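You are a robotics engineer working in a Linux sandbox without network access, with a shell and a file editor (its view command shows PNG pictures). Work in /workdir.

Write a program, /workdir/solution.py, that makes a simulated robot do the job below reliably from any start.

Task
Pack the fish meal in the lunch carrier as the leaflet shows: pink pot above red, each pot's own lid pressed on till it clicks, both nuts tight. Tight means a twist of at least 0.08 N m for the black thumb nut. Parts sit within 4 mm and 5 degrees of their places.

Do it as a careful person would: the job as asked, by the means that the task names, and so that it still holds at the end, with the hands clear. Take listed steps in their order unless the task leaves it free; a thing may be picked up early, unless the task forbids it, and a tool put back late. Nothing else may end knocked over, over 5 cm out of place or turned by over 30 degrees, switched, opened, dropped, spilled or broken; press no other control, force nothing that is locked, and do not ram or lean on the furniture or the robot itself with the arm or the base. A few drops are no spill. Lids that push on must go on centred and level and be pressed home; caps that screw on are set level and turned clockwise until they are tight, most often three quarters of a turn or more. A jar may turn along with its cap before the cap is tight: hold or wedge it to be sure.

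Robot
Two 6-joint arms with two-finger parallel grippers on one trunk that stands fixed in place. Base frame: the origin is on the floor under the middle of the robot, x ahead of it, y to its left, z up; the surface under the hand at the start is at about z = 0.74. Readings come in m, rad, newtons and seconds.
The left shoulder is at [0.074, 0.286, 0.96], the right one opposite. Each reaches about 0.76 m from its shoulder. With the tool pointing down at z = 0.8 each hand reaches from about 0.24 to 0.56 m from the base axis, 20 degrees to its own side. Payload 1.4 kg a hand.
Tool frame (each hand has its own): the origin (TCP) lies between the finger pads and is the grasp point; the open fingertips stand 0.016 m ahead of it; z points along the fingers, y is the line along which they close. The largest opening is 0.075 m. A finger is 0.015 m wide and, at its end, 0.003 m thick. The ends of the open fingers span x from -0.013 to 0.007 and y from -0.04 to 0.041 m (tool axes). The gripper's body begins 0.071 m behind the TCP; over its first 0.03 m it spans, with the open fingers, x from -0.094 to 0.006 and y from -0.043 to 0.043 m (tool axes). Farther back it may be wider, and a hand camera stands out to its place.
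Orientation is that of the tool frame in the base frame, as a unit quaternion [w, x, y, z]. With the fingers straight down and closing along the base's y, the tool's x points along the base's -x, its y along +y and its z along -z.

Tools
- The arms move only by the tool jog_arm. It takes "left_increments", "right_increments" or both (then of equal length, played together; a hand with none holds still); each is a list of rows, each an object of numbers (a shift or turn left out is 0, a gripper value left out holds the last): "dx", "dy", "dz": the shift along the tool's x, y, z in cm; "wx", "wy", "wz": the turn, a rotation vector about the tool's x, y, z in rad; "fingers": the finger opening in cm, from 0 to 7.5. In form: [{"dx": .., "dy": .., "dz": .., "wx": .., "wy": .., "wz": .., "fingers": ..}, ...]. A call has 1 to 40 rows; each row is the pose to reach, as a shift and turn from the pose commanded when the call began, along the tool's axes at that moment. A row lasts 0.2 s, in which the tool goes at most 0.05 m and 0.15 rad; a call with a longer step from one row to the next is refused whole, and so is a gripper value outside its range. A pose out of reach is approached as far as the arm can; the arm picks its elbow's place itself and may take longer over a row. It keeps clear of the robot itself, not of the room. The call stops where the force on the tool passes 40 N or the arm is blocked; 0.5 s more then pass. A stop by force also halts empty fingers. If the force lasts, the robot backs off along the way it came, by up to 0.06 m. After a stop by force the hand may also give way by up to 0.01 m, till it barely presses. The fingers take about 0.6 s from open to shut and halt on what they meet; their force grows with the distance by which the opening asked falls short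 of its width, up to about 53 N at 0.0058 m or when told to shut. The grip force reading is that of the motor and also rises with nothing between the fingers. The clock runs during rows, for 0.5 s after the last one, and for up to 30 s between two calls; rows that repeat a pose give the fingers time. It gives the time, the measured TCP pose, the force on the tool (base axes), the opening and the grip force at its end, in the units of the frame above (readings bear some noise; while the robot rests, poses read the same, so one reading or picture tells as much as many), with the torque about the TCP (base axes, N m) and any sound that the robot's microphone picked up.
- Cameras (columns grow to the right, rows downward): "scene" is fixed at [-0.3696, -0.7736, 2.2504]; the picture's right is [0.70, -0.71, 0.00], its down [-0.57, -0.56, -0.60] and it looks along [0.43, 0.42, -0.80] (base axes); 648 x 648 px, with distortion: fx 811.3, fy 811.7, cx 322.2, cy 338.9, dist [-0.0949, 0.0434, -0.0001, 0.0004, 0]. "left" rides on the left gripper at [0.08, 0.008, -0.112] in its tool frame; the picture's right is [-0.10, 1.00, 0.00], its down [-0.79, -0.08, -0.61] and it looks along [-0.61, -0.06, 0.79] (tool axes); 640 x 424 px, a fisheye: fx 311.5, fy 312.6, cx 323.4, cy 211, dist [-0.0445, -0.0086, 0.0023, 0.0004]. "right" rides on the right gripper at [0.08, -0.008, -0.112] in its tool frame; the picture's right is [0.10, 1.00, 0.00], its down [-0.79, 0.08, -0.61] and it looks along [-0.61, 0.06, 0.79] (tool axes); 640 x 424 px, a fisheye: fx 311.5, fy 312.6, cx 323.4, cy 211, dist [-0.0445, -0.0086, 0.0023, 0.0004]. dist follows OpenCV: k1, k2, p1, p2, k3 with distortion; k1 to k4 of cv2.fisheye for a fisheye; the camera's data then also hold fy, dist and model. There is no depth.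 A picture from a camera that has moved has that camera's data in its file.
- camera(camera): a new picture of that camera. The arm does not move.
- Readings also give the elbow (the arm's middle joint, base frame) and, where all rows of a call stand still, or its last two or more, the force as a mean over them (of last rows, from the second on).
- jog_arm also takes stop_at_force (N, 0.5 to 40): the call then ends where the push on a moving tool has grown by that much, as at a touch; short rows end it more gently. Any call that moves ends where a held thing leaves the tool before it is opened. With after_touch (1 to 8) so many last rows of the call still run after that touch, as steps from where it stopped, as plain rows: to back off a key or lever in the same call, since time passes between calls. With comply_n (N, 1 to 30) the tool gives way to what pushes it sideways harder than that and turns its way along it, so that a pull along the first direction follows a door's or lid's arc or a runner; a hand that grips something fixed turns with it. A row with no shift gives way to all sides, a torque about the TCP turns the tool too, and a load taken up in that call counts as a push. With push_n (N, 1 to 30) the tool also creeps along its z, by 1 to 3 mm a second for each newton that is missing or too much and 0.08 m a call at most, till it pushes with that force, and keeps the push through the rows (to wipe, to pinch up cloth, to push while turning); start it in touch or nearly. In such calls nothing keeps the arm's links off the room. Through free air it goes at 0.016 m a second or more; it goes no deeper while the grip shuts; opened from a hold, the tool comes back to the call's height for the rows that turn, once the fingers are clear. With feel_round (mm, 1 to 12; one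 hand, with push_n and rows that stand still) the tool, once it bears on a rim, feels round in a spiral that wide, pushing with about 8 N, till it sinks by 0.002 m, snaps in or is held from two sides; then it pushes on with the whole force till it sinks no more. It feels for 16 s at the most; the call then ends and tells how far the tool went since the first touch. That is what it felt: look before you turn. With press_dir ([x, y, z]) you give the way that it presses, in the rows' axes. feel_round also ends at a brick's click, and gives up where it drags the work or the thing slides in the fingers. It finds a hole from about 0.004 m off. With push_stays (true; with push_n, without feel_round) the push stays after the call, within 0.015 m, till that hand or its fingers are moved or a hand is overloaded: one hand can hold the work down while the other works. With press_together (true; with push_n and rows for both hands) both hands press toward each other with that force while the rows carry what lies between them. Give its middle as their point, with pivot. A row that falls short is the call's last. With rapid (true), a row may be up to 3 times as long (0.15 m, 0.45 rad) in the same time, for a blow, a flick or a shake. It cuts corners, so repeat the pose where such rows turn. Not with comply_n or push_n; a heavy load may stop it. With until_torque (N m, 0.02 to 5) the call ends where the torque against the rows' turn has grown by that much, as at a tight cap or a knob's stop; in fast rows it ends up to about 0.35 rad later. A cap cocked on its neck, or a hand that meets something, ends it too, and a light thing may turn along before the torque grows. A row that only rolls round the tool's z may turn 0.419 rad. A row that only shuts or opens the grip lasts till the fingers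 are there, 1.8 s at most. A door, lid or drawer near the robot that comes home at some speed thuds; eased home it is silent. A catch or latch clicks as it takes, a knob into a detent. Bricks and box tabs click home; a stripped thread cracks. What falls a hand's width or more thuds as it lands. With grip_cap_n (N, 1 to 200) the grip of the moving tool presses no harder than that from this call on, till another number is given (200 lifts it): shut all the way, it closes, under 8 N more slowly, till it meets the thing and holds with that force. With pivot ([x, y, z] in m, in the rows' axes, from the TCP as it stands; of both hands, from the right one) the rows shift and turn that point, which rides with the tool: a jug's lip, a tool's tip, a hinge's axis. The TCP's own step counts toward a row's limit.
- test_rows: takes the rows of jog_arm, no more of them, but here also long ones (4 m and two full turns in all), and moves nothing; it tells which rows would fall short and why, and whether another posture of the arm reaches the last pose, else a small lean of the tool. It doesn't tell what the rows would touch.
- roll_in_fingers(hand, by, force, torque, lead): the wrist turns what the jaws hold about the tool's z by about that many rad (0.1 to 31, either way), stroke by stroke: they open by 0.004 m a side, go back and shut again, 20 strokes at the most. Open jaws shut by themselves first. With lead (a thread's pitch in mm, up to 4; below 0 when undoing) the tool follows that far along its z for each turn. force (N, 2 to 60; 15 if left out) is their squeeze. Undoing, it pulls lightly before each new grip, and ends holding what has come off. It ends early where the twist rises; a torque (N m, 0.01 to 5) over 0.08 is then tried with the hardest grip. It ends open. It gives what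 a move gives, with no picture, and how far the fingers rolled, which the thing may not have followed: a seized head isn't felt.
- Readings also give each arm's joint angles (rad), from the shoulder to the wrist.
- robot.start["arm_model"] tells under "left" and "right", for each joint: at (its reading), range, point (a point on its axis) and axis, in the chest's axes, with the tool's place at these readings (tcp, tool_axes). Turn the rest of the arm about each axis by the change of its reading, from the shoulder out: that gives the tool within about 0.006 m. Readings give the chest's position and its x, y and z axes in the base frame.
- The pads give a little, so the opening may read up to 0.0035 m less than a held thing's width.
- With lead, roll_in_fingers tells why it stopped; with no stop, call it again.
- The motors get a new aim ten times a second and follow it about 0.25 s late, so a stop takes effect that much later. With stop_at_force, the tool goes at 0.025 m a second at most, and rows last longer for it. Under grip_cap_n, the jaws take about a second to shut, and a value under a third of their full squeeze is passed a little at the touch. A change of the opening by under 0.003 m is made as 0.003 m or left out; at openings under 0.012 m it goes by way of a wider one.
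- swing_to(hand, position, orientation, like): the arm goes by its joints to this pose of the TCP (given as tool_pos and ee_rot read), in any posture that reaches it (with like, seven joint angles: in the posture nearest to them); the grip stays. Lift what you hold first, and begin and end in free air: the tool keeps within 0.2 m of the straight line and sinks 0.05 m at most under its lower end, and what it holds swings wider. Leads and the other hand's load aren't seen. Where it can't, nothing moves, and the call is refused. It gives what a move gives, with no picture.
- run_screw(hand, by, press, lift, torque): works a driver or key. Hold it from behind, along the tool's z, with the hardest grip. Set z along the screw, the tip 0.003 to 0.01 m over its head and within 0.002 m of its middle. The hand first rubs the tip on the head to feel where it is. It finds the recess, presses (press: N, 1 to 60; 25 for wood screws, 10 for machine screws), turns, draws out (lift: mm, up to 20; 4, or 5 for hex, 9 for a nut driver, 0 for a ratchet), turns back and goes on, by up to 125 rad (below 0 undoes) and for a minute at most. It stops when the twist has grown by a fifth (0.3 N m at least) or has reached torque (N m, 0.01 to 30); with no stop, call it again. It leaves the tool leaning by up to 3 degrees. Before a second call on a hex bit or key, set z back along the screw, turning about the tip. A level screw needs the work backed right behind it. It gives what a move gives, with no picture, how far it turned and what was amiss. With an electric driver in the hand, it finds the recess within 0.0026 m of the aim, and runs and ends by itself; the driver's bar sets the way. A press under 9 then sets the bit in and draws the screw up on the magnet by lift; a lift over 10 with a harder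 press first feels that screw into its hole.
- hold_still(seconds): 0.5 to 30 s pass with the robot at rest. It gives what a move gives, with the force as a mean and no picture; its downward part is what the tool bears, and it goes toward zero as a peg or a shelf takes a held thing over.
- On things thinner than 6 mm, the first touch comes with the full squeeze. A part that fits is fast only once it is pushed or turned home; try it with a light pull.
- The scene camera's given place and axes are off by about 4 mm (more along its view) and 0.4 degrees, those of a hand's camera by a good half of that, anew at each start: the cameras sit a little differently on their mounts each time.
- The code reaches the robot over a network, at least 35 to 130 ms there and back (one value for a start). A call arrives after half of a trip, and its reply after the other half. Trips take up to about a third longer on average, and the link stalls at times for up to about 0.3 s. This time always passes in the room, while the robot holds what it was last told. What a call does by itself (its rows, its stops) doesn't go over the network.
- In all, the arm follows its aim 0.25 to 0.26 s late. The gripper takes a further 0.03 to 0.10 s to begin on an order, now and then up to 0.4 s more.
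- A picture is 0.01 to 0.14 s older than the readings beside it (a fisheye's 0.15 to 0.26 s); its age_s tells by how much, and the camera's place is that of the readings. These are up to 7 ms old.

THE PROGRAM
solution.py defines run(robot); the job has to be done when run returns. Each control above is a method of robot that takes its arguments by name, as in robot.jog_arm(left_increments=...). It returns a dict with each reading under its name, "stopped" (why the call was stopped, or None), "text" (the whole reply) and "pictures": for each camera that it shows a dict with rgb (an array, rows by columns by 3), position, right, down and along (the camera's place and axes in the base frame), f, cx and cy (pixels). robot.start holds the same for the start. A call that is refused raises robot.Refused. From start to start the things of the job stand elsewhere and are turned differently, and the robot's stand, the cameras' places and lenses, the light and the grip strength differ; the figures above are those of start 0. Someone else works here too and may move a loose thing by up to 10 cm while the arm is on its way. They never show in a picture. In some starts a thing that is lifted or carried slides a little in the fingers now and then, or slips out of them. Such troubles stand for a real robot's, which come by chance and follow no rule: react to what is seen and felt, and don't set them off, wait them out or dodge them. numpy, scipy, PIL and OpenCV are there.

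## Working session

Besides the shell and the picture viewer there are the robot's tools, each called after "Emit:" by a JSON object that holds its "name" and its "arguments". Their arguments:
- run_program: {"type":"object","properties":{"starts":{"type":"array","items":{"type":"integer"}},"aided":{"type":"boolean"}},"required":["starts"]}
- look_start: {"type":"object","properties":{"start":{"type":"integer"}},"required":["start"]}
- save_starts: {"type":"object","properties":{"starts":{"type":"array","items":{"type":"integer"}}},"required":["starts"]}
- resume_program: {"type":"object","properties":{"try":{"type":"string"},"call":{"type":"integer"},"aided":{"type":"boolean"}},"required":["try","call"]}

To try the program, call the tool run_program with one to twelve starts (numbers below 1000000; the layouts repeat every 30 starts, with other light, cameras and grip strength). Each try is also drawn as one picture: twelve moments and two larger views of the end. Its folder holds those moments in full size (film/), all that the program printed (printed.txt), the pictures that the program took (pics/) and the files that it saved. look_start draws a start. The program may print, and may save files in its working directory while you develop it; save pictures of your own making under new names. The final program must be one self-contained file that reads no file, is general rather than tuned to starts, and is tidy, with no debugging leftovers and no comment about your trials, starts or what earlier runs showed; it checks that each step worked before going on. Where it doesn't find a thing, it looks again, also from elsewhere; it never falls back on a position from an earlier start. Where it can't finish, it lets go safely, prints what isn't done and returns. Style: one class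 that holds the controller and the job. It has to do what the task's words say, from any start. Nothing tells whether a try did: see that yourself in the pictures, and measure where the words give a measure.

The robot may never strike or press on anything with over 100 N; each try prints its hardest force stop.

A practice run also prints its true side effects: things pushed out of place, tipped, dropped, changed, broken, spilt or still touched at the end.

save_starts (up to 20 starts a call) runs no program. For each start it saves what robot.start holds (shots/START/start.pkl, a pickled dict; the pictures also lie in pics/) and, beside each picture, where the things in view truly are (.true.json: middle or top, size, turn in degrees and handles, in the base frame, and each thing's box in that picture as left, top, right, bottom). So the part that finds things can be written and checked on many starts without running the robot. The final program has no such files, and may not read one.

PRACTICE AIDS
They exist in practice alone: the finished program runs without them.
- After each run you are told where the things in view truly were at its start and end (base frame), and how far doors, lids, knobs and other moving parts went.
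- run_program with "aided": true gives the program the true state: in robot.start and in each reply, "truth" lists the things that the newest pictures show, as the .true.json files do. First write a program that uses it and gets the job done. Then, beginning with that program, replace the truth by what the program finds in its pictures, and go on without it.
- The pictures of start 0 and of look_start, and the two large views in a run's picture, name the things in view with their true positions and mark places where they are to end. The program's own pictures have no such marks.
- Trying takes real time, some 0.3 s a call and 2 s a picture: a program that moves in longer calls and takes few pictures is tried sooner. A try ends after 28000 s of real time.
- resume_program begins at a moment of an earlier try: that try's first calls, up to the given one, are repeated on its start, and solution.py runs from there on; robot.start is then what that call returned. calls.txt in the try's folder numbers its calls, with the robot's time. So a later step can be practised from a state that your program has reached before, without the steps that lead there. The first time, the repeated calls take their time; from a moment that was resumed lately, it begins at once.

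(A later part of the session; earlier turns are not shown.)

```bash
cd /workdir && cat parts/a_geo.py parts/b_shapes.py
```

```text
"""Packs a lunch carrier with two arms, guided by the hand cameras.

Poses are 4 x 4 matrices in the base frame. A twist is (shift, turn) about the base origin.
"""
from itertools import combinations, product
from types import SimpleNamespace

import cv2
import numpy as np
from scipy.spatial.transform import Rotation

MM = 0.001
DEG = np.pi / 180
UP = np.array([0.0, 0.0, 1.0])
SIDE = {"left": 1, "right": -1}


# ---------------------------------------------------------------- poses

def skew(v):
    return np.array([[0, -v[2], v[1]], [v[2], 0, -v[0]], [-v[1], v[0], 0]])


def screw(twist):
    """The motion that a twist makes in unit time."""
    angle = np.linalg.norm(twist[3:]) + 1e-7
    k = skew(twist[3:]) / angle
    sine, versine = np.sin(angle), 2 * np.sin(angle / 2) ** 2
    drift = np.eye(3) + versine / angle * k + (1 - sine / angle) * k @ k
    return pose_of(drift @ twist[:3], np.eye(3) + sine * k + versine * k @ k)


def pose_of(position, axes=np.eye(3)):
    pose = np.eye(4)
    pose[:3, :3], pose[:3, 3] = axes, position
    return pose


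def turn(axis, angle):
    """A turn about the x (0), y (1) or z (2) axis."""
    pose, i, j = np.eye(4), (axis + 1) % 3, (axis + 2) % 3
    pose[i, i] = pose[j, j] = np.cos(angle)
    pose[j, i] = np.sin(angle)
    pose[i, j] = -pose[j, i]
    return pose


def shift(x=0.0, y=0.0, z=0.0):
    return pose_of([x, y, z])


def inverse(pose):
    return pose_of(-pose[:3, 3] @ pose[:3, :3], pose[:3, :3].T)


def apply(pose, points):
    return np.asarray(points) @ pose[:3, :3].T + pose[:3, 3]


def rotvec(pose):
    return Rotation.from_matrix(pose[:3, :3]).as_rotvec()


def yaw_of(pose):
    return np.arctan2(pose[1, 0], pose[0, 0])


def tilt_of(pose):
    return np.arccos(np.clip(pose[2, 2], -1, 1))


def upright(position, yaw=0.0):
    return pose_of(position) @ turn(2, yaw)


def wrap(angle, period=2 * np.pi):
    return (angle + period / 2) % period - period / 2


def apart(a, b):
    """Distance of two poses as seen from above."""
    return np.linalg.norm(a[:2, 3] - b[:2, 3])


def about(point):
    """The twists of three shifts and three turns about a point, as columns."""
    return np.block([[np.eye(3), skew(point)], [np.zeros((3, 3)), np.eye(3)]])


def pointing(heading, pitch, lean=0.0):
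    """The tool pointing down, tipped toward a heading and leaning to one side."""
    return turn(2, heading) @ turn(0, lean) @ turn(1, np.pi - pitch)


# ---------------------------------------------------------------- the arms

JOINT_LOW = np.array([-2.583, -1.536, 0.3, -1.536, 0.035, -2.059])
JOINT_HIGH = np.array([3.019, 2.059, 3.054, 1.536, 3.107, 2.059])
JOINT_STIFFNESS = np.array([80.0, 80.0, 80.0, 15.0, 10.0, 10.0])
JOINT_ERROR = np.array([0.5, 0.4, 0.5, 3.0, 2.5, 3.0]) * DEG
JOINT_PLAY = np.array([0.1, 0.1, 0.12, 0.17, 0.14, 0.12]) * DEG
UPPER_ARM, FOREARM, WRIST = 0.264, (0.245, 0.06), 0.074


def shoulder(hand):
    return np.array([0.06, 0.3 * SIDE[hand], 0.96])


def forward(hand, q):
    """The tool's pose at these joint angles, and the twist of each joint."""
    s = SIDE[hand]
    links = ((shoulder(hand), 2, -s, q[0]), ((0.02, 0, 0), 1, 1, q[1]),
             ((0, 0, UPPER_ARM), 1, 1, q[2] - np.pi / 2), ((FOREARM[0], 0, FOREARM[1]), 1, 1, q[3]),
             ((WRIST, 0, 0), 2, s, q[4] - np.pi / 2), ((0, 0, 0), 0, -s, q[5]))
    pose, twists = np.eye(4), np.empty((6, 6))
    for i, (offset, axis, sign, angle) in enumerate(links):
        pose = pose @ pose_of(offset) @ turn(axis, sign * angle)
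        twists[3:, i] = sign * pose[:3, axis]
        twists[:3, i] = skew(pose[:3, 3]) @ twists[3:, i]
    return pose @ shift(0.1663, 0, -0.044) @ turn(1, np.pi / 2), twists


def backward(hand, pose):
    """The joint angles for a pose of the tool, or None if it is out of reach."""
    s = SIDE[hand]
    wrist = apply(pose, (-0.044, 0, -0.1663)) - shoulder(hand)
    azimuth = np.arctan2(wrist[1], wrist[0])
    rest = turn(2, -azimuth) @ pose @ turn(1, -np.pi / 2)
    yaw = np.arcsin(np.clip(rest[1, 0], -1, 1))
    pitch = wrap(np.arctan2(-rest[2, 0], rest[0, 0]) - np.pi / 2) + np.pi / 2
    rest = turn(2, -yaw) @ turn(1, -pitch) @ rest
    out, up = np.hypot(*wrist[:2]) - 0.02 - WRIST * np.cos(pitch), wrist[2] + WRIST * np.sin(pitch)
    forearm = np.hypot(*FOREARM)
    cosine = (out ** 2 + up ** 2 - UPPER_ARM ** 2 - forearm ** 2) / (2 * UPPER_ARM * forearm)
    if abs(cosine) > 1:
        return None
    bend = np.arccos(cosine)
    lift = np.arctan2(out, up) - np.arctan2(forearm * np.sin(bend), UPPER_ARM + forearm * cosine)
    elbow = bend + np.arctan2(FOREARM[1], FOREARM[0])
    return np.array([-s * azimuth, lift, elbow, pitch - lift - elbow + np.pi / 2,
                     np.pi / 2 + s * yaw, -s * np.arctan2(rest[2, 1], rest[1, 1])])


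def placed(arm, q):
    """Where the tool truly is at these joint readings."""
    return shift(*arm.fix[6:9]) @ forward(arm.hand, q + arm.fix[:6])[0]


def angles_for(arm, pose):
    q = backward(arm.hand, shift(*-arm.fix[6:9]) @ pose)
    return None if q is None else q - arm.fix[:6]


def slack(arm, pose):
    """How far the joints stay from their stops at a pose; below 0 if it is out of reach."""
    q = angles_for(arm, pose)
    return -1.0 if q is None else min((q - JOINT_LOW).min(), (JOINT_HIGH - q).min())


def camera_mount(hand):
    axes = Rotation.from_euler("ZYX", [90 + 5.6 * SIDE[hand], 0, -37.73], degrees=True).as_matrix()
    return pose_of([0.0795, 0.0078 * SIDE[hand], -0.1114], axes)


# ---------------------------------------------------------------- the parts

TABLE, TRAY = 0.740, 0.744
ROD_X, ROD_TOP, EAR_Z, RING_Y, TIER_STEP, NEST = 0.072, 0.187, 0.0365, 0.0285, 0.046, 0.004
# Hue (degrees) and saturation.
TINTS = {"red": (9, 0.8), "yellow": (44, 0.83), "green": (108, 0.58), "pink": (338, 0.4),
         "tray": (158, 0.5), "table": (35, 0.15)}


def drum(radius, low, high, bore=0.0, x=0.0, y=0.0, drawn=True):
    """An upright cylinder or tube, given in mm: base, axis, length, radius, bore, has edges."""
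    return [x * MM, y * MM, low * MM, 0, 0, 1, (high - low) * MM, radius * MM, bore * MM, drawn]


def shape(drums, rim, height, weight, corners=(), round_=True):
    """A kind of part: cylinders, its plainest rim (radius, level) and a mirrored path of edges, in mm."""
    paths = [np.array(corners) * MM * (i, j, 1) for i in (1, -1) for j in (1, -1) if corners]
    return SimpleNamespace(drums=np.array(drums).reshape(-1, 10), radius=rim[0] * MM, level=rim[1] * MM,
                           height=height * MM, weight=weight, round=round_,
                           edges=[pair for path in paths for pair in zip(path, path[1:])])


TIER = ([drum(60.3, 4, 48, 58.3), drum(61.1, 49.5, 50, 58.9), drum(58, 0, 4, drawn=False)]
        + [drum(9, 36.5, 42.5, 4.1, x) for x in (-72, 72)])
SHAPES = {
    "frame": shape([drum(63, 0, 4)] + [drum(2.9, 4, 186.5, x=x) for x in (-72, 72)], (63, 4), 187, 2.0,
                   [(62, 11, 4), (82, 11, 4), (82, 0, 4)], False),
    "rice tier": shape(TIER + [drum(57.8, 4, 30.5)], (60, 50), 50, 4.3, round_=False),
    "cup tier": shape(TIER + [drum(27.7, 4, 11, 24.4, y=y) for y in (-28.5, 28.5)], (60, 50), 50, 1.8,
                      round_=False),
    "pot": shape([drum(24.1, 1.5, 31.8, 22.1), drum(22.2, 2, 23.8)], (23.5, 32), 32, 0.3),
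    "lid": shape([drum(27.1, 0, 8.3)], (27.1, 8.3), 10, 0.1),
    "cover": shape([drum(61.6, 5.5, 6), drum(60, 2, 6, drawn=False), drum(11.8, 7, 21)], (61.6, 6), 21, 1.0),
    "handle": shape([drum(11, 0, 4, 4, x, drawn=False) for x in (-72, 72)]
                    + [drum(11, 0, 4, x=x, drawn=False) for x in range(-56, 57, 14)]
                    + [drum(4.1, 3.5, 4, x=x) for x in (-72, 72)]
                    + [drum(2.6, 4, 30, x=x) for x in (-45, 45)]
                    + [[-0.027, 0, 0.036, 1, 0, 0, 0.054, 0.007, 0, True]], (11, 4), 43, 1.0,
                    [(0, 11, 4), (83, 11, 4), (83, 0, 4)], False),
    "nut": shape([drum(12.8, 6, 14.6), drum(3.1, 14.5, 15), drum(8, 0, 6, drawn=False)], (12.6, 14), 15, 0.1),
}
PARTS = ([("frame", None), ("rice tier", None), ("cup tier", None), ("cup tier", None), ("cover", None),
          ("handle", None)] + list(product(("pot", "lid"), ("red", "yellow", "green", "pink")))
         + [("nut", "black")] * 2)


def new_thing(kind, pose, colour=None):
    """A part on the table. It gets a seat once it is packed, and counts as lost when it isn't where it was."""
    return SimpleNamespace(identity=object(), kind=kind, shape=SHAPES[kind], pose=pose, colour=colour,
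                           name=f"{colour} {kind}" if colour else kind, seat=None, lost=False)


def drums_of(things):
    """The cylinders of these things in the base frame."""
    rows = [np.c_[apply(t.pose, t.shape.drums[:, :3]), t.shape.drums[:, 3:6] @ t.pose[:3, :3].T,
                  t.shape.drums[:, 6:]] for t in things]
    return np.concatenate(rows + [np.empty((0, 10))])


def split(vectors, drums):
    """The parts of vectors (points by drums by 3) along and across the drums' axes."""
    along = (vectors * drums[:, 3:6]).sum(-1)
    return along, vectors - along[..., None] * drums[:, 3:6]


def hidden(points, eye, drums, slack=0.3 * MM):
    """Tells which points the drums hide from the eye."""
    height, offset = split(points[:, None] - drums[:, :3], drums)
    rise, run = split((eye - points)[:, None], drums)
    a, b, c = (run * run).sum(-1) + 1e-12, (run * offset).sum(-1), (offset * offset).sum(-1)

    def inside(radius):
        half = np.sqrt(np.maximum(b * b - a * (c - radius ** 2), 0))
        return (-b - half) / a, (-b + half) / a

    ends = np.sort(np.stack([slack - height, drums[:, 6] - slack - height]) / (rise + 1e-12), axis=0)
    (enter, leave), (bore_in, bore_out) = inside(drums[:, 7] - slack), inside(drums[:, 8] + slack)
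    enter, leave = np.maximum(np.maximum(enter, ends[0]), 0), np.minimum(np.minimum(leave, ends[1]), 1)
    return ((enter < leave) & ((enter < bore_in) | (leave > bore_out)) & (drums[:, 6] > 2 * slack)).any(1)


def distances(points, drums):
    """How far each point is from each drum; below 0 inside it."""
    height, offset = split(points[:, None] - drums[:, :3], drums)
    radius = np.linalg.norm(offset, axis=-1)
    sideways = np.maximum(radius - drums[:, 7], np.where(drums[:, 8] > 0, drums[:, 8] - radius, -1))
    endways = np.maximum(-height, height - drums[:, 6])
    return np.hypot(np.maximum(sideways, 0), np.maximum(endways, 0)) + np.minimum(np.maximum(sideways, endways), 0)


def room_between(a, b):
    """The gap between two things as seen from above."""
    one, two = drums_of([a]), drums_of([b])
    return (np.linalg.norm(one[:, None, :2] - two[:, :2], axis=2) - one[:, None, 7] - two[:, 7]).min()


# Outline of a finger as its camera sees it, in mm: tool x, distance from the pad, tool z.
FINGER_OUTLINE = ((-32.2, 0, -23.1), (-19.9, 0, -3.1), (-4.6, 0, 15.3), (5.6, 0.6, 16.5), (6.1, 2.8, 16.5),
                  (6.1, 5.6, 3.5), (6.1, 7, -7.5), (6.1, 12.8, -23.1), (6.1, 19.6, -39.1))


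def finger_corners(opening, side):
    """The corners of one wedge-shaped finger in the tool's axes, from its tip back."""
    stations = ((16, -8, 3), (-4, -20, 7), (-24, -36, 13), (-58, -90, 24))
    return np.array([[(x, side * (opening / MM / 2 + y), z) for x, y in ((6, 0), (6, thick), (far, 2), (far, 0))]
                     for z, far, thick in stations]) * MM
```

```bash
cd /workdir && cat parts/c_vision.py
```

```text
# ---------------------------------------------------------------- pictures

def to_pixels(view, points):
    local = apply(inverse(view.pose), points)
    radius = np.hypot(local[..., 0], local[..., 1]) + 1e-12
    angle = np.minimum(np.arctan2(radius, local[..., 2]), 1.5)
    bent = angle * np.polyval([*view.dist[::-1], 1], angle ** 2)
    return local[..., :2] * (bent / radius)[..., None] * view.focal + view.centre


def to_rays(view, pixels):
    """Unit rays in the camera's axes."""
    flat = (pixels - view.centre) / view.focal
    angle = bent = np.linalg.norm(flat, axis=-1) + 1e-12
    for _ in range(8):
        angle = bent / np.polyval([*view.dist[::-1], 1], angle ** 2)
    return np.c_[flat * (np.sin(angle) / bent)[:, None], np.cos(angle)]


def sample(image, pixels, method=cv2.INTER_LINEAR):
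    return cv2.remap(image, pixels.astype(np.float32), None, method)


def edge_field(rgb):
    """Thin edges as vectors at twice their normal's angle, of length up to 1 whatever the contrast."""
    image = cv2.GaussianBlur(rgb.astype(np.float32), (0, 0), 0.8)
    dx, dy = cv2.Sobel(image, -1, 1, 0, scale=1 / 8), cv2.Sobel(image, -1, 0, 1, scale=1 / 8)
    field = np.dstack([(dx * dx - dy * dy).sum(2), (2 * dx * dy).sum(2)])
    power = np.linalg.norm(field, axis=2)
    return field / (cv2.dilate(power, np.ones((3, 3))) + 9)[..., None]


def free_mask(view, hands):
    """Marks the pixels that neither the lens's rim nor one of the hands (pose, opening) covers."""
    mask = np.zeros(view.rgb.shape[:2], np.uint8)
    cv2.circle(mask, tuple(int(c) for c in view.centre), int(1.02 * view.focal[0]), 1, -1)
    mask[:3], mask[:, :3], mask[:, -3:], mask[335:] = 0, 0, 0, 0
    for tool, opening in hands:
        fingers = [finger_corners(opening, side) for side in (1, -1)]
        lumps = [finger[i:i + 2].reshape(-1, 3) for finger in fingers for i in range(3)]
        if np.linalg.norm(apply(inverse(tool), view.pose[:3, 3])) > 0.17:
            lumps.append(np.array(list(product((-0.094, 0.1), (-0.045, 0.045), (-0.2, -0.09)))))
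            lumps.append(np.array(list(product((-0.094, 0.006), (-0.045, 0.045), (-0.1, -0.055)))))
        for lump in lumps:
            hull = cv2.convexHull(to_pixels(view, apply(tool, lump)).astype(np.int32))
            cv2.fillConvexPoly(mask, hull, 0)
            cv2.polylines(mask, [hull], True, 0, 7)
    return mask


def curves_of(thing, view, spacing=4.0):
    """Yields the points and tangents of each edge of a thing, some pixels apart."""
    eye = view.pose[:3, 3]
    step = spacing * np.linalg.norm(thing.pose[:3, 3] - eye) / view.focal[0]

    def line(start, end):
        count = int(np.linalg.norm(end - start) / step) + 1
        return start + np.outer((np.arange(count) + 0.5) / count, end - start), np.tile(end - start, (count, 1))

    for row in drums_of([thing]):
        base, axis, (length, radius, bore, drawn) = row[:3], row[3:6], row[6:]
        if not drawn:
            continue
        across = np.cross(axis, eye - base)
        distance = np.linalg.norm(across) + 1e-9
        across, toward = across / distance, np.cross(across, axis) / distance
        rings = [(radius, length), (bore, length)] + [(radius, 0), (bore, 0)] * bool(length > MM)
        for size, level in rings:
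            if size:
                count = max(12, int(2 * np.pi * size / step))
                angles = np.arange(count)[:, None] * 2 * np.pi / count
                yield (base + level * axis + size * (np.cos(angles) * toward + np.sin(angles) * across),
                       np.cos(angles) * across - np.sin(angles) * toward)
        if distance > 1.2 * radius and length > MM:
            near = base + radius ** 2 / distance * toward
            side = radius * np.sqrt(1 - (radius / distance) ** 2) * across
            flanks = line(near + side, near + side + length * axis), line(near - side + length * axis, near - side)
            yield tuple(np.concatenate(part) for part in zip(*flanks))
    for edge in thing.shape.edges:
        yield line(*apply(thing.pose, edge))


def outline(thing, view, drums):
    """The visible edge points of a thing: pixels, normals, and how the pixels follow a twist."""
    curves = list(curves_of(thing, view))
    points, tangents = (np.concatenate(part) for part in zip(*curves))
    curve = np.repeat(np.arange(len(curves)), [len(c[0]) for c in curves])
    pixels = to_pixels(view, points)
    seen = sample(view.mask, pixels[None], cv2.INTER_NEAREST)[0] > 0
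    seen[seen] = ~hidden(points[seen], view.pose[:3, 3], drums)
    if seen.sum() < 8:
        return None
    points, pixels = points[seen], pixels[seen]
    slope = (to_pixels(view, points[:, None] + 1e-5 * np.eye(3)) - pixels[:, None]).transpose(0, 2, 1) / 1e-5
    along = np.einsum("nij,nj->ni", slope, tangents[seen])
    normals = along[:, ::-1] * (1, -1) / (np.linalg.norm(along, axis=1)[:, None] + 1e-12)
    return SimpleNamespace(thing=thing, view=view, pixels=pixels, normals=normals, curve=curve[seen],
                           motion=np.concatenate([slope, np.cross(points[:, None], slope)], axis=2))


def edge_match(line, field, twists=np.zeros((1, 6))):
    """For each twist and each point of an outline, how well an edge of the picture lies on it."""
    moved = line.pixels + (twists @ line.motion.reshape(-1, 6).T).reshape(len(twists), -1, 2)
    x, y = line.normals.T
    found = sample(field, moved)
    return np.maximum(found[..., 0] * (x * x - y * y) + found[..., 1] * 2 * x * y, 0)


def edge_equations(line, reach):
    """Normal equations for the twist that lays an outline on the nearest edges within reach (pixels)."""
    steps = np.arange(-9, 10) * 0.5
    profile = line.pixels[:, None] + steps[:, None] * line.normals[:, None]
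    sideways = line.normals[:, None, ::-1] * (1, -1)
    colours = sum(sample(line.view.smooth, profile + k * sideways, cv2.INTER_CUBIC) for k in (-1, 0, 1)) / 3
    slope = np.linalg.norm(colours[:, 2:] - colours[:, :-2], axis=2)
    before, peak, after = slope[:, :-2], slope[:, 1:-1], slope[:, 2:]
    offsets = steps[2:-2] + 0.25 * (after - before) / np.maximum(2 * peak - before - after, 1e-6)
    merit = ((peak >= before) & (peak >= after)) * peak ** 2 / (peak ** 2 + 30) / (1 + (offsets / reach) ** 2) ** 2
    best = np.arange(len(merit)), merit.argmax(1)
    counts = np.bincount(line.curve)
    weight = merit[best] / 0.35 ** 2 / np.sqrt(1 + counts[line.curve] / 5)
    rows = np.c_[np.einsum("ni,nij->nj", line.normals, line.motion), np.eye(len(counts))[line.curve]]
    matrix = rows.T @ (rows * weight[:, None]) + np.diag([0] * 6 + [1 / 0.3 ** 2] * len(counts))
    vector = rows.T @ (weight * np.clip(offsets[best], -4, 4))
    # Each edge may look a little too wide or too narrow; these unknowns are eliminated.
    gain = matrix[:6, 6:] / np.diag(matrix)[6:]
    return matrix[:6, :6] - gain @ matrix[6:, :6], vector[:6] - gain @ vector[6:]


def new_fit(views, things, blocks, scenery=()):
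    """Unknown small motions of things and cameras, in blocks: (spreads, [(thing or view, its twists)])."""
    ends = np.cumsum([len(sigma) for sigma, _ in blocks])
    fit = SimpleNamespace(views=views, things=things, scenery=list(scenery), values=np.zeros(ends[-1]),
                          spread=np.concatenate([sigma for sigma, _ in blocks]),
                          parts=[slice(end - len(sigma), end) for end, (sigma, _) in zip(ends, blocks)],
                          basis={id(node): np.zeros((6, ends[-1])) for node in views + things})
    for part, (_, members) in zip(fit.parts, blocks):
        for node, twists in members:
            fit.basis[id(node)][:, part] = twists
    return fit


def relative(fit, a, b):
    return fit.basis[id(a)] - fit.basis[id(b)]


def outlines(fit, views, part=slice(None)):
    drums = drums_of(fit.things + fit.scenery)
    lines = (outline(t, v, drums) for t in fit.things for v in views if relative(fit, t, v)[:, part].any())
    return [line for line in lines if line]


def advance(fit, step):
    fit.values += step
    for node in fit.views + fit.things:
        node.pose = screw(fit.basis[id(node)] @ step) @ node.pose


def search(fit, index, views, size=1.0):
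    """Tries many values for one block, ever closer round those that suit these views best."""
    part, random = fit.parts[index], np.random.default_rng(0)
    lines, sigma = outlines(fit, views, part), fit.spread[part] * size
    elite = np.zeros((1, len(sigma)))
    for count, scale, blur in ((2000, 1, 1), (600, 0.3, 1), (600, 0.15, 0), (400, 0.06, 0)):
        noise = random.normal(size=(count, len(sigma))) * sigma * scale
        trials = np.r_[elite, elite[random.integers(len(elite), size=count)] + noise]
        score = -0.7 * (((trials + fit.values[part]) / sigma) ** 2).sum(1)
        for line in lines:
            twists = trials @ relative(fit, line.thing, line.view)[:, part].T
            weight = (1 + blur) / np.sqrt(1 + np.bincount(line.curve)[line.curve] / 20)
            score += edge_match(line, line.view.edges[blur], twists) @ weight
        elite = trials[np.argsort(-score)[:20]]
    step = np.zeros(len(fit.spread))
    step[part] = elite[0]
    advance(fit, step)


def polish(fit, reach, extra=()):
    """One Gauss-Newton step; extra holds further equations (node, node, matrix, vector)."""
    matrix, vector = np.diag(fit.spread ** -2), -fit.values / fit.spread ** 2
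    terms = [(line.thing, line.view, *edge_equations(line, reach)) for line in outlines(fit, fit.views)]
    for a, b, local_matrix, local_vector in terms + list(extra):
        basis = relative(fit, a, b)
        matrix += basis.T @ local_matrix @ basis
        vector += basis.T @ local_vector
    advance(fit, np.linalg.solve(matrix, vector))


def support(thing, views, things):
    """The share of a thing's outline that the views bear out."""
    drums = drums_of(things)
    lines = [line for line in (outline(thing, view, drums) for view in views) if line]
    return sum(edge_match(line, line.view.edges[0]).sum() for line in lines) / (
        sum(len(line.pixels) for line in lines) + 10)


def spread(across, height, tilt, yaw):
    """The spread of a pose, from mm and degrees."""
    return np.array([across * MM, across * MM, height * MM, tilt * DEG, tilt * DEG, yaw * DEG])


def block(sigma, *nodes):
    """Unknowns that move some things or a view as one body."""
    centre = nodes[0].pose[:3, 3] + (nodes[0].shape.height / 2 * UP if hasattr(nodes[0], "shape") else 0)
    return sigma, [(node, about(centre)) for node in nodes]


def new_view(picture, pose, hands):
    view = SimpleNamespace(rgb=picture["rgb"], pose=pose, focal=np.array([picture["f"], picture["fy"]]),
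                           centre=np.array([picture["cx"], picture["cy"]]), dist=np.array(picture["dist"][:4]))
    field = edge_field(view.rgb)
    view.edges = field, cv2.GaussianBlur(field, (0, 0), 1.5)
    view.smooth = cv2.GaussianBlur(view.rgb.astype(np.float32), (0, 0), 0.5)
    view.mask = free_mask(view, hands)
    return view
```

```bash
cd /workdir && cat parts/d_find.py
```

```text
# ---------------------------------------------------------------- calibrating and finding

def mount_from_fingers(hand, pictures, opening):
    """Where the camera sits on the tool, from where it sees the open fingers."""
    lightest = np.percentile([p["rgb"] for p in pictures], 75, axis=0).astype(np.uint8)
    view = new_view({**pictures[0], "rgb": lightest}, camera_mount(hand), [])
    paths = [(np.array(FINGER_OUTLINE) * MM + (0, opening / 2, 0)) * (1, side, 1) for side in (1, -1)]
    fingers = SimpleNamespace(pose=np.eye(4), shape=shape([], (0, 0), 0, 0))
    fingers.shape.edges = [pair for path in paths for pair in zip(path, path[1:])]
    fit = new_fit([view], [fingers], [(spread(2.5, 2.5, 0.1, 0.1), [(view, np.eye(6))])])
    search(fit, 0, [view])
    for reach in (1.5, 1.0, 0.7):
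        polish(fit, reach)
    return view.pose


def matched_rays(views):
    """For each two views, the rays to the features that both show."""
    sift, features = cv2.SIFT_create(1200, contrastThreshold=0.012, enable_precise_upscale=True), []
    for view in views:
        mask = cv2.erode(view.mask, np.ones((9, 9)))
        mask[290:] = 0
        points, marks = sift.detectAndCompute(cv2.cvtColor(view.rgb, cv2.COLOR_RGB2GRAY), mask)
        if len(points) > 2:
            rays = to_rays(view, np.array([p.pt for p in points]))
            features.append((view, rays, np.sqrt(marks / marks.sum(1, keepdims=True))))
    pairs = []
    for (a, rays_a, marks_a), (b, rays_b, marks_b) in combinations(features, 2):
        unlike = 1 - marks_a @ marks_b.T
        best, (first, second) = unlike.argmin(1), np.sort(unlike, axis=1)[:, :2].T
        good = (unlike.argmin(0)[best] == np.arange(len(best))) & (first < 0.55 * second)
        pairs.append((a, b, rays_a[good], rays_b[best[good]]))
    return pairs


def epipolar_equations(a, b, rays_a, rays_b, tolerance):
    """Normal equations for the twist of view a against view b that makes their rays meet."""
    u, v = rays_a @ a.pose[:3, :3].T, rays_b @ b.pose[:3, :3].T
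    base = a.pose[:3, 3] - b.pose[:3, 3]
    normal = np.cross(u, v)
    scale = np.sqrt((np.cross(base, u) ** 2 + np.cross(base, v) ** 2).sum(1)) + 1e-9
    miss = normal @ base / scale
    normal = normal - np.outer(normal @ base, base) / (base @ base)
    rows = np.c_[normal, np.cross(a.pose[:3, 3], normal) + np.cross(u, np.cross(v, base))] / scale[:, None]
    weight = 1 / (2 * tolerance * (1 + (miss / tolerance) ** 2)) ** 2
    return a, b, rows.T @ (rows * weight[:, None]), -rows.T @ (weight * miss)


CELL = 1.5 * MM


def seen_from_above(views, box, level):
    """The views' mean edges and mean colours on a level plane; rows run along y, columns along x."""
    x, y = np.meshgrid(*[low + CELL * np.arange(4 * int((high - low) / CELL / 4)) for low, high in (box[:2], box[2:])])
    coarse = cv2.resize(np.dstack([x, y, np.full_like(x, level)]), None, fx=0.25, fy=0.25)
    total, edges, colours = 1e-9, 0, 0
    for view in views:
        pixels = cv2.resize(to_pixels(view, coarse).astype(np.float32), x.shape[::-1])
        weight = sample(view.mask, pixels, cv2.INTER_NEAREST)[..., None] / np.float32(
            ((x - view.pose[0, 3]) ** 2 + (y - view.pose[1, 3]) ** 2 + 0.05)[..., None])
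        flat = sample(view.rgb, pixels)
        total, edges, colours = total + weight, edges + weight * edge_field(flat), colours + weight * flat
    return np.float32(edges / (total + 3)), np.uint8(colours / total)


def rim_template(kind, yaw):
    """The edge field of a part's plainest rim."""
    form = SHAPES[kind]
    x, y = np.meshgrid(*[np.arange(-58, 59) * CELL] * 2)
    if kind == "handle":
        along, across = x * np.cos(yaw) + y * np.sin(yaw), y * np.cos(yaw) - x * np.sin(yaw)
        sides, ends = np.abs(across) - form.radius, np.abs(along) - 0.083
        miss, angle = np.maximum(sides, ends), yaw + np.pi / 2 * (sides > ends)
    else:
        miss, angle = np.hypot(x, y) - form.radius, np.arctan2(y, x)
    weight = np.exp(-0.5 * (miss / (1.7 * MM)) ** 2)
    return np.float32(np.dstack([np.cos(2 * angle), np.sin(2 * angle)]) * (weight / weight.sum())[..., None])


def colour_of(thing, views, things):
    """Names the colour of a thing's top."""
    ring = np.exp(1j * np.arange(12) * np.pi / 6) * 0.6 * thing.shape.radius
    points = apply(thing.pose, np.c_[ring.real, ring.imag, np.full(12, thing.shape.level)])
    colours, drums = [np.empty((0, 3))], drums_of(things)
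    for view in views:
        pixels = to_pixels(view, points)[None]
        seen = sample(view.mask, pixels, cv2.INTER_NEAREST)[0] > 0
        colours.append(sample(view.smooth, pixels)[0, seen & ~hidden(points, view.pose[:3, 3], drums)])
    colours = np.concatenate(colours)
    if not len(colours):
        return None
    hue, saturation, value = cv2.cvtColor(np.float32([[np.median(colours, axis=0) / 255]]), cv2.COLOR_RGB2HSV)[0, 0]
    if value < 0.4 and saturation < 0.3:
        return "black"
    miss = {name: abs(saturation * np.exp(1j * (hue - h) * DEG) - s) for name, (h, s) in TINTS.items()}
    return min(miss, key=miss.get)


def refine(things, views, scenery, sigma):
    """Moves some things as one body to where the views show them."""
    fit = new_fit(views, things, [block(sigma, *things)], scenery)
    search(fit, 0, views)
    for reach in (1.5, 1.0):
        polish(fit, reach)


def candidates(kind, views, box, foot):
    """The likeliest poses of a part that stands at some height inside a box (x, x, y, y)."""
    box = np.add(box, (-0.07, 0.07, -0.07, 0.07))
    edges = seen_from_above(views, box, foot + SHAPES[kind].level)[0]
    best, yaws = np.full(edges.shape[:2], -np.inf, np.float32), np.zeros(edges.shape[:2])
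    for yaw in np.arange(0, 180 if kind == "handle" else 1, 3) * DEG:
        template = rim_template(kind, yaw)
        votes = sum(cv2.filter2D(edges[..., i], -1, template[..., i]) for i in (0, 1))
        yaws[votes > best], best = yaw, np.maximum(best, votes)
    peaks = sorted(np.argwhere(best == cv2.dilate(best, np.ones((15, 15)))), key=lambda peak: -best[tuple(peak)])
    return [upright((box[0] + column * CELL, box[2] + row * CELL, foot), yaws[row, column])
            for row, column in peaks[:60]]


def turn_to_fit(thing, views):
    """Turns a frame or tier so that its rods or ears lie on the pictures' edges."""
    drums = thing.shape.drums
    ears = SimpleNamespace(shape=shape(drums[np.abs(drums[:, 0]) > 0.05], (0, 0), 0, 0))
    scores = {}
    for yaw in np.arange(0, 180, 2) * DEG:
        ears.pose = thing.pose = upright(thing.pose[:3, 3], yaw)
        lines = [outline(ears, view, drums_of([thing])) for view in views]
        scores[yaw] = sum(edge_match(line, line.view.edges[1]).sum() for line in lines if line)
    thing.pose = upright(thing.pose[:3, 3], max(scores, key=scores.get))


def nearest_views(views, pose, count):
    """The views that show a place best."""
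    def distance(view):
        shown = sample(view.mask, to_pixels(view, pose[None, None, :3, 3]), cv2.INTER_NEAREST)[0, 0]
        return np.linalg.norm(view.pose[:3, 3] - pose[:3, 3]) + (not shown)
    return sorted(views, key=distance)[:count]


def detect(wanted, views, box, known):
    """Finds the wanted parts (kind, colour) inside a box, clear of the known things."""
    wanted, chosen = list(wanted), []
    for kinds in (("frame", "rice tier", "cup tier", "cover", "handle"), ("pot", "lid"), ("nut",)):
        found, around = [], known + chosen
        for kind in sorted(set(kinds) & {kind for kind, _ in wanted}):
            poses = candidates(kind, views, box, TABLE if kind == "frame" else TRAY)
            things = [new_thing(kind, pose) for pose in poses]
            things = [t for t in things if all(room_between(t, other) > -0.012 for other in around)]
            for thing in things[:4 + 2 * sum(k == kind for k, _ in wanted)]:
                near = nearest_views(views, thing.pose, 5)
                refine([thing], near, around, spread(2, 2.5, 0.3, 1.5))
                if kind in ("frame", "rice tier", "cup tier"):
                    turn_to_fit(thing, near)
                    refine([thing], near, around, spread(1, 1, 0.3, 1.5))
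                if thing.shape.radius < 0.03 and thing.shape.round:
                    thing = new_thing(kind, thing.pose, colour_of(thing, near, around))
                found.append((support(thing, near, around + [thing]), thing))
        for score, thing in sorted(found, key=lambda entry: -entry[0]):
            clear = all(room_between(thing, other) > -0.005 for other in known + chosen)
            if score > 0.25 and clear and (thing.kind, thing.colour) in wanted:
                wanted.remove((thing.kind, thing.colour))
                chosen.append(thing)
    return chosen


def find_trays(views):
    """The corners of the trays, from their colour."""
    box = (0.14, 0.86, -0.66, 0.66)
    hsv = cv2.cvtColor(np.float32(seen_from_above(views, box, TRAY + 0.003)[1] / 255), cv2.COLOR_RGB2HSV)
    green = np.uint8((np.abs(hsv[..., 0] - TINTS["tray"][0]) < 35) & (hsv[..., 1] > 0.3))
    patches = cv2.findContours(cv2.morphologyEx(green, cv2.MORPH_OPEN, np.ones((3, 3))), cv2.RETR_EXTERNAL,
                               cv2.CHAIN_APPROX_SIMPLE)[0]
    return [np.float32(cv2.boxPoints(cv2.minAreaRect(patch)) * CELL + box[::2])
            for patch in patches if cv2.contourArea(cv2.convexHull(patch)) * CELL ** 2 > 0.03]


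def depth_in(trays, pose):
    """How far inside a tray's edge a place is; below 0 beside the trays."""
    return max((cv2.pointPolygonTest(tray, tuple(pose[:2, 3]), True) for tray in trays), default=-1.0)


def rims_of(trays):
    """The trays' rims as lying cylinders."""
    rows = [np.empty((0, 10))]
    for tray in trays:
        corners = tray + 0.025 * (tray.mean(0) - tray)
        for start, run in zip(corners, np.roll(corners, -1, 0) - corners):
            length = np.linalg.norm(run)
            rows.append([[*start, TRAY + 0.003, *run / length, 0, length, 0.004, 0, False]])
    return np.concatenate(rows)


def camera_pose(arm, q):
    return placed(arm, q) @ screw(arm.fix[9:]) @ arm.mount


def calibrate(arms, views, things, pairs, tolerances):
    """Settles each arm's errors (joint angles, foot, camera mount) so that all its views agree."""
    blocks = []
    for arm in arms:
        members = []
        for view in views:
            if view.arm is arm:
                tool, twists = forward(arm.hand, view.q + arm.fix[:6])
                mount = about(tool[:3, 3]) @ np.kron(np.eye(2), tool[:3, :3])
                members.append((view, np.c_[twists, np.eye(6)[:, :3], mount]))
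        blocks.append((np.r_[JOINT_ERROR, 0.01, 0.01, 0.005, spread(0.5, 0.5, 0.25, 0.25)], members))
    blocks += [(JOINT_PLAY, [(view, forward(view.arm.hand, view.q)[1])]) for view in views]
    blocks += [block(spread(5, 1.5, 0.3, 3), thing) for thing in things]
    fit = new_fit(views, things, blocks)
    known = np.concatenate([arm.fix for arm in arms] + [view.play for view in views])
    fit.values[:len(known)] = known
    for tolerance in tolerances:
        polish(fit, 1.5, [epipolar_equations(*pair, tolerance) for pair in pairs])
        for arm, part in zip(arms, fit.parts):
            arm.fix = fit.values[part].copy()
        for view, part in zip(views, fit.parts[len(arms):]):
            view.play = fit.values[part].copy()
            view.pose = camera_pose(view.arm, view.q + view.play)


def locate(views, group, target, held, tool, scenery):
    """Settles a group of things and a held one in the first view's frame; a second view sees them from aside."""
    blocks = [block(spread(3, 2, 0.4, 2 if group[0].seat else 0.5), *group)] if group else []
    blocks += [block(spread(0.6, 0.6, 0.3, 0.5) if t.seat else spread(2.5, 1.5, 2 if t.shape.round else 0.5, 2), t)
               for t in group]
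    sought = [0] * bool(group)
    if held:
        slip = (2.5, 0.7, 2.5, 0.7, 2.5, 0.7) if held.shape.round else (3, 1, 3, 2.5, 2, 3)
        sought.append(len(blocks))
        blocks.append((np.multiply(slip, np.repeat([MM, DEG], 3)),
                       [(held, about(apply(tool, PAD)) @ np.kron(np.eye(2), tool[:3, :3]))]))
    blocks += [block(spread(3, 3, 0.6, 0.6), view) for view in views[1:]]
    fit = new_fit(views, group + [held] * bool(held), blocks, scenery)
    for index in sought:
        search(fit, index, views[:1])
    if views[1:]:
        for index in [len(blocks) - 1] + sought:
            search(fit, index, views)
    if target and not target.seat:
        search(fit, 1 + group.index(target), views)
    for reach in (1.5, 1.0, 0.7, 0.7):
        polish(fit, reach)
```

```bash
cd /workdir && cat parts/e_reach.py
```

```text
# ---------------------------------------------------------------- grips and ways

def handling(hand, tips, opening, parting, squeeze, width, entry=0, hover=30, pitch=22, pitches=range(-15, 58, 6)):
    """In mm, N and degrees: the fingertips' height on the part, the openings before, after and while holding
    it, how far it sinks after meeting the carrier, the gap for a first look, and the best pitch of the hand."""
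    return SimpleNamespace(hand=hand, tips=tips * MM, opening=opening * MM, parting=parting * MM, squeeze=squeeze,
                           width=width * MM, entry=entry * MM, hover=hover * MM, pitch=pitch * DEG,
                           pitches=np.array(pitches) * DEG)


HANDLING = {
    "frame": handling(None, 155, 30, 30, 200, 5.5, pitch=26, pitches=(14, 26, 38)),
    "rice tier": handling("left", 31.5, 18, 14, 200, 2.6, 36.5, 50, 22, (8, 15, 22, 29, 36, 43)),
    "cup tier": handling("left", 30.5, 18, 14, 200, 2.6, 36.5, 50, 22, (8, 15, 22, 29, 36, 43)),
    "pot": handling("right", 17, 62, 55, 12, 46.5, hover=52),
    "lid": handling("right", 1.5, 68, 60, 12, 52.7),
    "cover": handling("left", 9.5, 40, 36, 25, 23.2, hover=50, pitch=15),
    "handle": handling("right", 36, 36, 30, 200, 13.2, hover=20, pitch=-5, pitches=(-15, -5, 5, 15)),
    "nut": handling("right", 3, 42, 33, 20, 25, hover=20, pitch=12),
}
PAD, TIPS, SLEEVE = np.array([[1, 0, 16], [4, 0, 16], [-2, 0, 7]]) * MM


def grip_at(height, pitch):
    """The tool's pose with its pads on the z axis and its tips at this height."""
    return shift(z=height + 5 * MM * abs(np.sin(pitch))) @ pointing(0, pitch) @ pose_of(-PAD)


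def grips_of(kind):
    """Yields the ways to hold a part: a cost, and the tool's pose in the part's axes."""
    how, spots = HANDLING[kind], [np.eye(4)]
    if kind == "frame":
        spots = [shift(ROD_X) @ turn(2, heading * DEG) for heading in range(0, 360, 15)]
    elif "tier" in kind:
        spots = [turn(2, heading * DEG) @ shift(y=y) for y in (-0.0595, 0.0595) for heading in range(-40, 41, 10)]
    for spot, pitch in product(spots, how.pitches):
        cost = abs(pitch - how.pitch) / (20 * DEG)
        if kind == "handle":
            for lean in range(-36, 37, 9):
                yield cost + abs(lean) / 30, shift(z=how.tips) @ pointing(0, pitch, lean * DEG) @ pose_of(-SLEEVE)
        else:
            yield cost, spot @ grip_at(how.tips, pitch)


def lattice(corners):
    """Points on the faces of a block with eight corners."""
    corners = np.reshape(corners, (2, 2, 2, 3))
    for axis in range(3):
        first, last = corners.take(0, axis), corners.take(1, axis)
        corners = np.linspace(first, last, int(np.linalg.norm(last - first, axis=-1).max() / 0.008) + 2, axis=axis)
    outer = np.ones(corners.shape[:3], bool)
    outer[1:-1, 1:-1, 1:-1] = False
    return corners[outer]


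# The gripper's rail, its motor, the camera and the camera's bracket.
HAND_BODY = np.concatenate([lattice(np.array(list(product(*box))) * MM) for box in (
    ((-94, 6), (-43, 43), (-100, -71)), ((-72, -16), (-28, 28), (-190, -100)),
    ((72, 102), (-20, 20), (-138, -108)), ((-16, 80), (-15, 15), (-160, -140)))])


def hand_points(opening):
    fingers = [finger_corners(opening, side)[:, [0, 1, 3, 2]] for side in (1, -1)]
    return np.concatenate([HAND_BODY] + [lattice(finger[i:i + 2]) for finger in fingers for i in range(3)])


def foot_points(thing):
    """Points round the lower rims of a thing, in its own axes."""
    angles = np.arange(32) * np.pi / 16
    circle = np.c_[np.cos(angles), np.sin(angles), 0 * angles]
    return np.concatenate([row[:3] + row[7] * circle for row in thing.shape.drums])


def clearance(pose, points, drums):
    """The least distance from a hand's points to the drums, the table and the robot's body, up to 2 cm."""
    points = apply(pose, points)
    trunk = np.maximum(points[:, 0] - 0.165, points[:, 2] - 0.85).min()
    room = min(0.02, trunk, points[:len(HAND_BODY), 2].min() - TRAY - 0.003)
    ends = np.stack([drums[:, :3], drums[:, :3] + drums[:, 3:6] * drums[:, 6:7]])
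    low, high = ends.min(0) - drums[:, 7:8] - 0.02, ends.max(0) + drums[:, 7:8] + 0.02
    for i in np.flatnonzero(((low < points.max(0)) & (high > points.min(0))).all(1)):
        near = points[((points > low[i]) & (points < high[i])).all(1)]
        room = distances(near, drums[i:i + 1]).min(initial=room)
    return room


def headroom(points, drums, floor):
    """How far the points have to rise to pass well over the drums and a floor."""
    middle, lying = drums[:, :3] + drums[:, 3:6] * drums[:, 6:7] / 2, np.abs(drums[:, 5]) < 0.5
    radius = np.where(lying, drums[:, 6] / 2, drums[:, 7])
    top = middle[:, 2] + np.where(lying, drums[:, 7], drums[:, 6] / 2)
    near = np.hypot(points[:, :1] - middle[:, 0], points[:, 1:2] - middle[:, 1]) < radius + 0.015
    return (np.where(near, top + 0.02, floor).max(1, initial=floor) - points[:, 2]).max()


def between(a, b, step):
    """Poses on the straight line from a (left out) to b, at most a step apart."""
    run, spin = b[:3, 3] - a[:3, 3], rotvec(b @ inverse(a))
    count = int(max(np.linalg.norm(run), np.linalg.norm(spin) / 4) / step) + 1
    return [pose_of(a[:3, 3] + share * run, Rotation.from_rotvec(share * spin).as_matrix() @ a[:3, :3])
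            for share in np.arange(1, count + 1) / count]


def azimuth_of(arm, pose):
    x, y, _ = pose[:3, 3] - shoulder(arm.hand)
    return np.arctan2(y, x)


def arc(arm, a, b, height):
    """Poses at one height that swing round the shoulder from over a to over b and keep a load upright."""
    def polar(pose):
        azimuth = azimuth_of(arm, pose)
        heading = azimuth + wrap(np.arctan2(-pose[0, 1], pose[1, 1]) - azimuth)
        tilt = rotvec(turn(2, -heading) @ pose @ turn(1, np.pi))
        return np.array([apart(pose, pose_of(shoulder(arm.hand))), azimuth, heading, *tilt])

    start, end = polar(a), polar(b)
    count = int(max(apart(a, b) / 0.025, np.abs(end - start)[2:].max() / 0.11)) + 2
    return [upright([*shoulder(arm.hand)[:2], height], azimuth) @ shift(radius) @ turn(2, heading - azimuth)
            @ screw(np.array([0, 0, 0, *tilt])) @ turn(1, np.pi)
            for radius, azimuth, heading, *tilt in np.linspace(start, end, count)]


def within_reach(arm, pose):
    """The pose, or the nearest one toward or away from the shoulder that the arm takes with ease."""
    azimuth = azimuth_of(arm, pose)
    for pull in sorted(np.arange(-40, 21) * 0.005, key=abs):
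        moved = shift(pull * np.cos(azimuth), pull * np.sin(azimuth)) @ pose
        if slack(arm, moved) > 0.1:
            return moved
    raise RuntimeError("a pose on the way is out of reach")


# ---------------------------------------------------------------- places in the carrier

def new_seat(base, offset, mouth=0.0):
    """A place on another part (or on the table, with no base); what guides a part in stands a mouth higher."""
    return SimpleNamespace(base=base, offset=offset, mouth=mouth)


def seat_pose(seat):
    mouth = (seat.base.pose if seat.base else np.eye(4)) @ seat.offset @ shift(z=seat.mouth)
    return upright(mouth[:3, 3] - seat.mouth * UP, yaw_of(mouth))


def rod_seat(frame, height, x=0.0):
    return new_seat(frame, shift(x, 0, height), ROD_TOP - height)


def side_miss(thing, seat):
    """How far, as seen from above, a part's holes or its foot are from being over its place."""
    points = np.array([[x, 0, HANDLING[thing.kind].entry] for x in ((0,) if thing.shape.round else (-ROD_X, ROD_X))])
    return np.linalg.norm((apply(thing.pose, points) - apply(seat_pose(seat), points))[:, :2], axis=1).max()


def height_over(thing, seat):
    return thing.pose[2, 3] - seat_pose(seat)[2, 3]


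def seated(thing, seat):
    rocking = thing.shape.radius * np.sin(tilt_of(inverse(seat.base.pose) @ thing.pose))
    return side_miss(thing, seat) < 3 * MM and height_over(thing, seat) + rocking / 2 < 3 * MM
```

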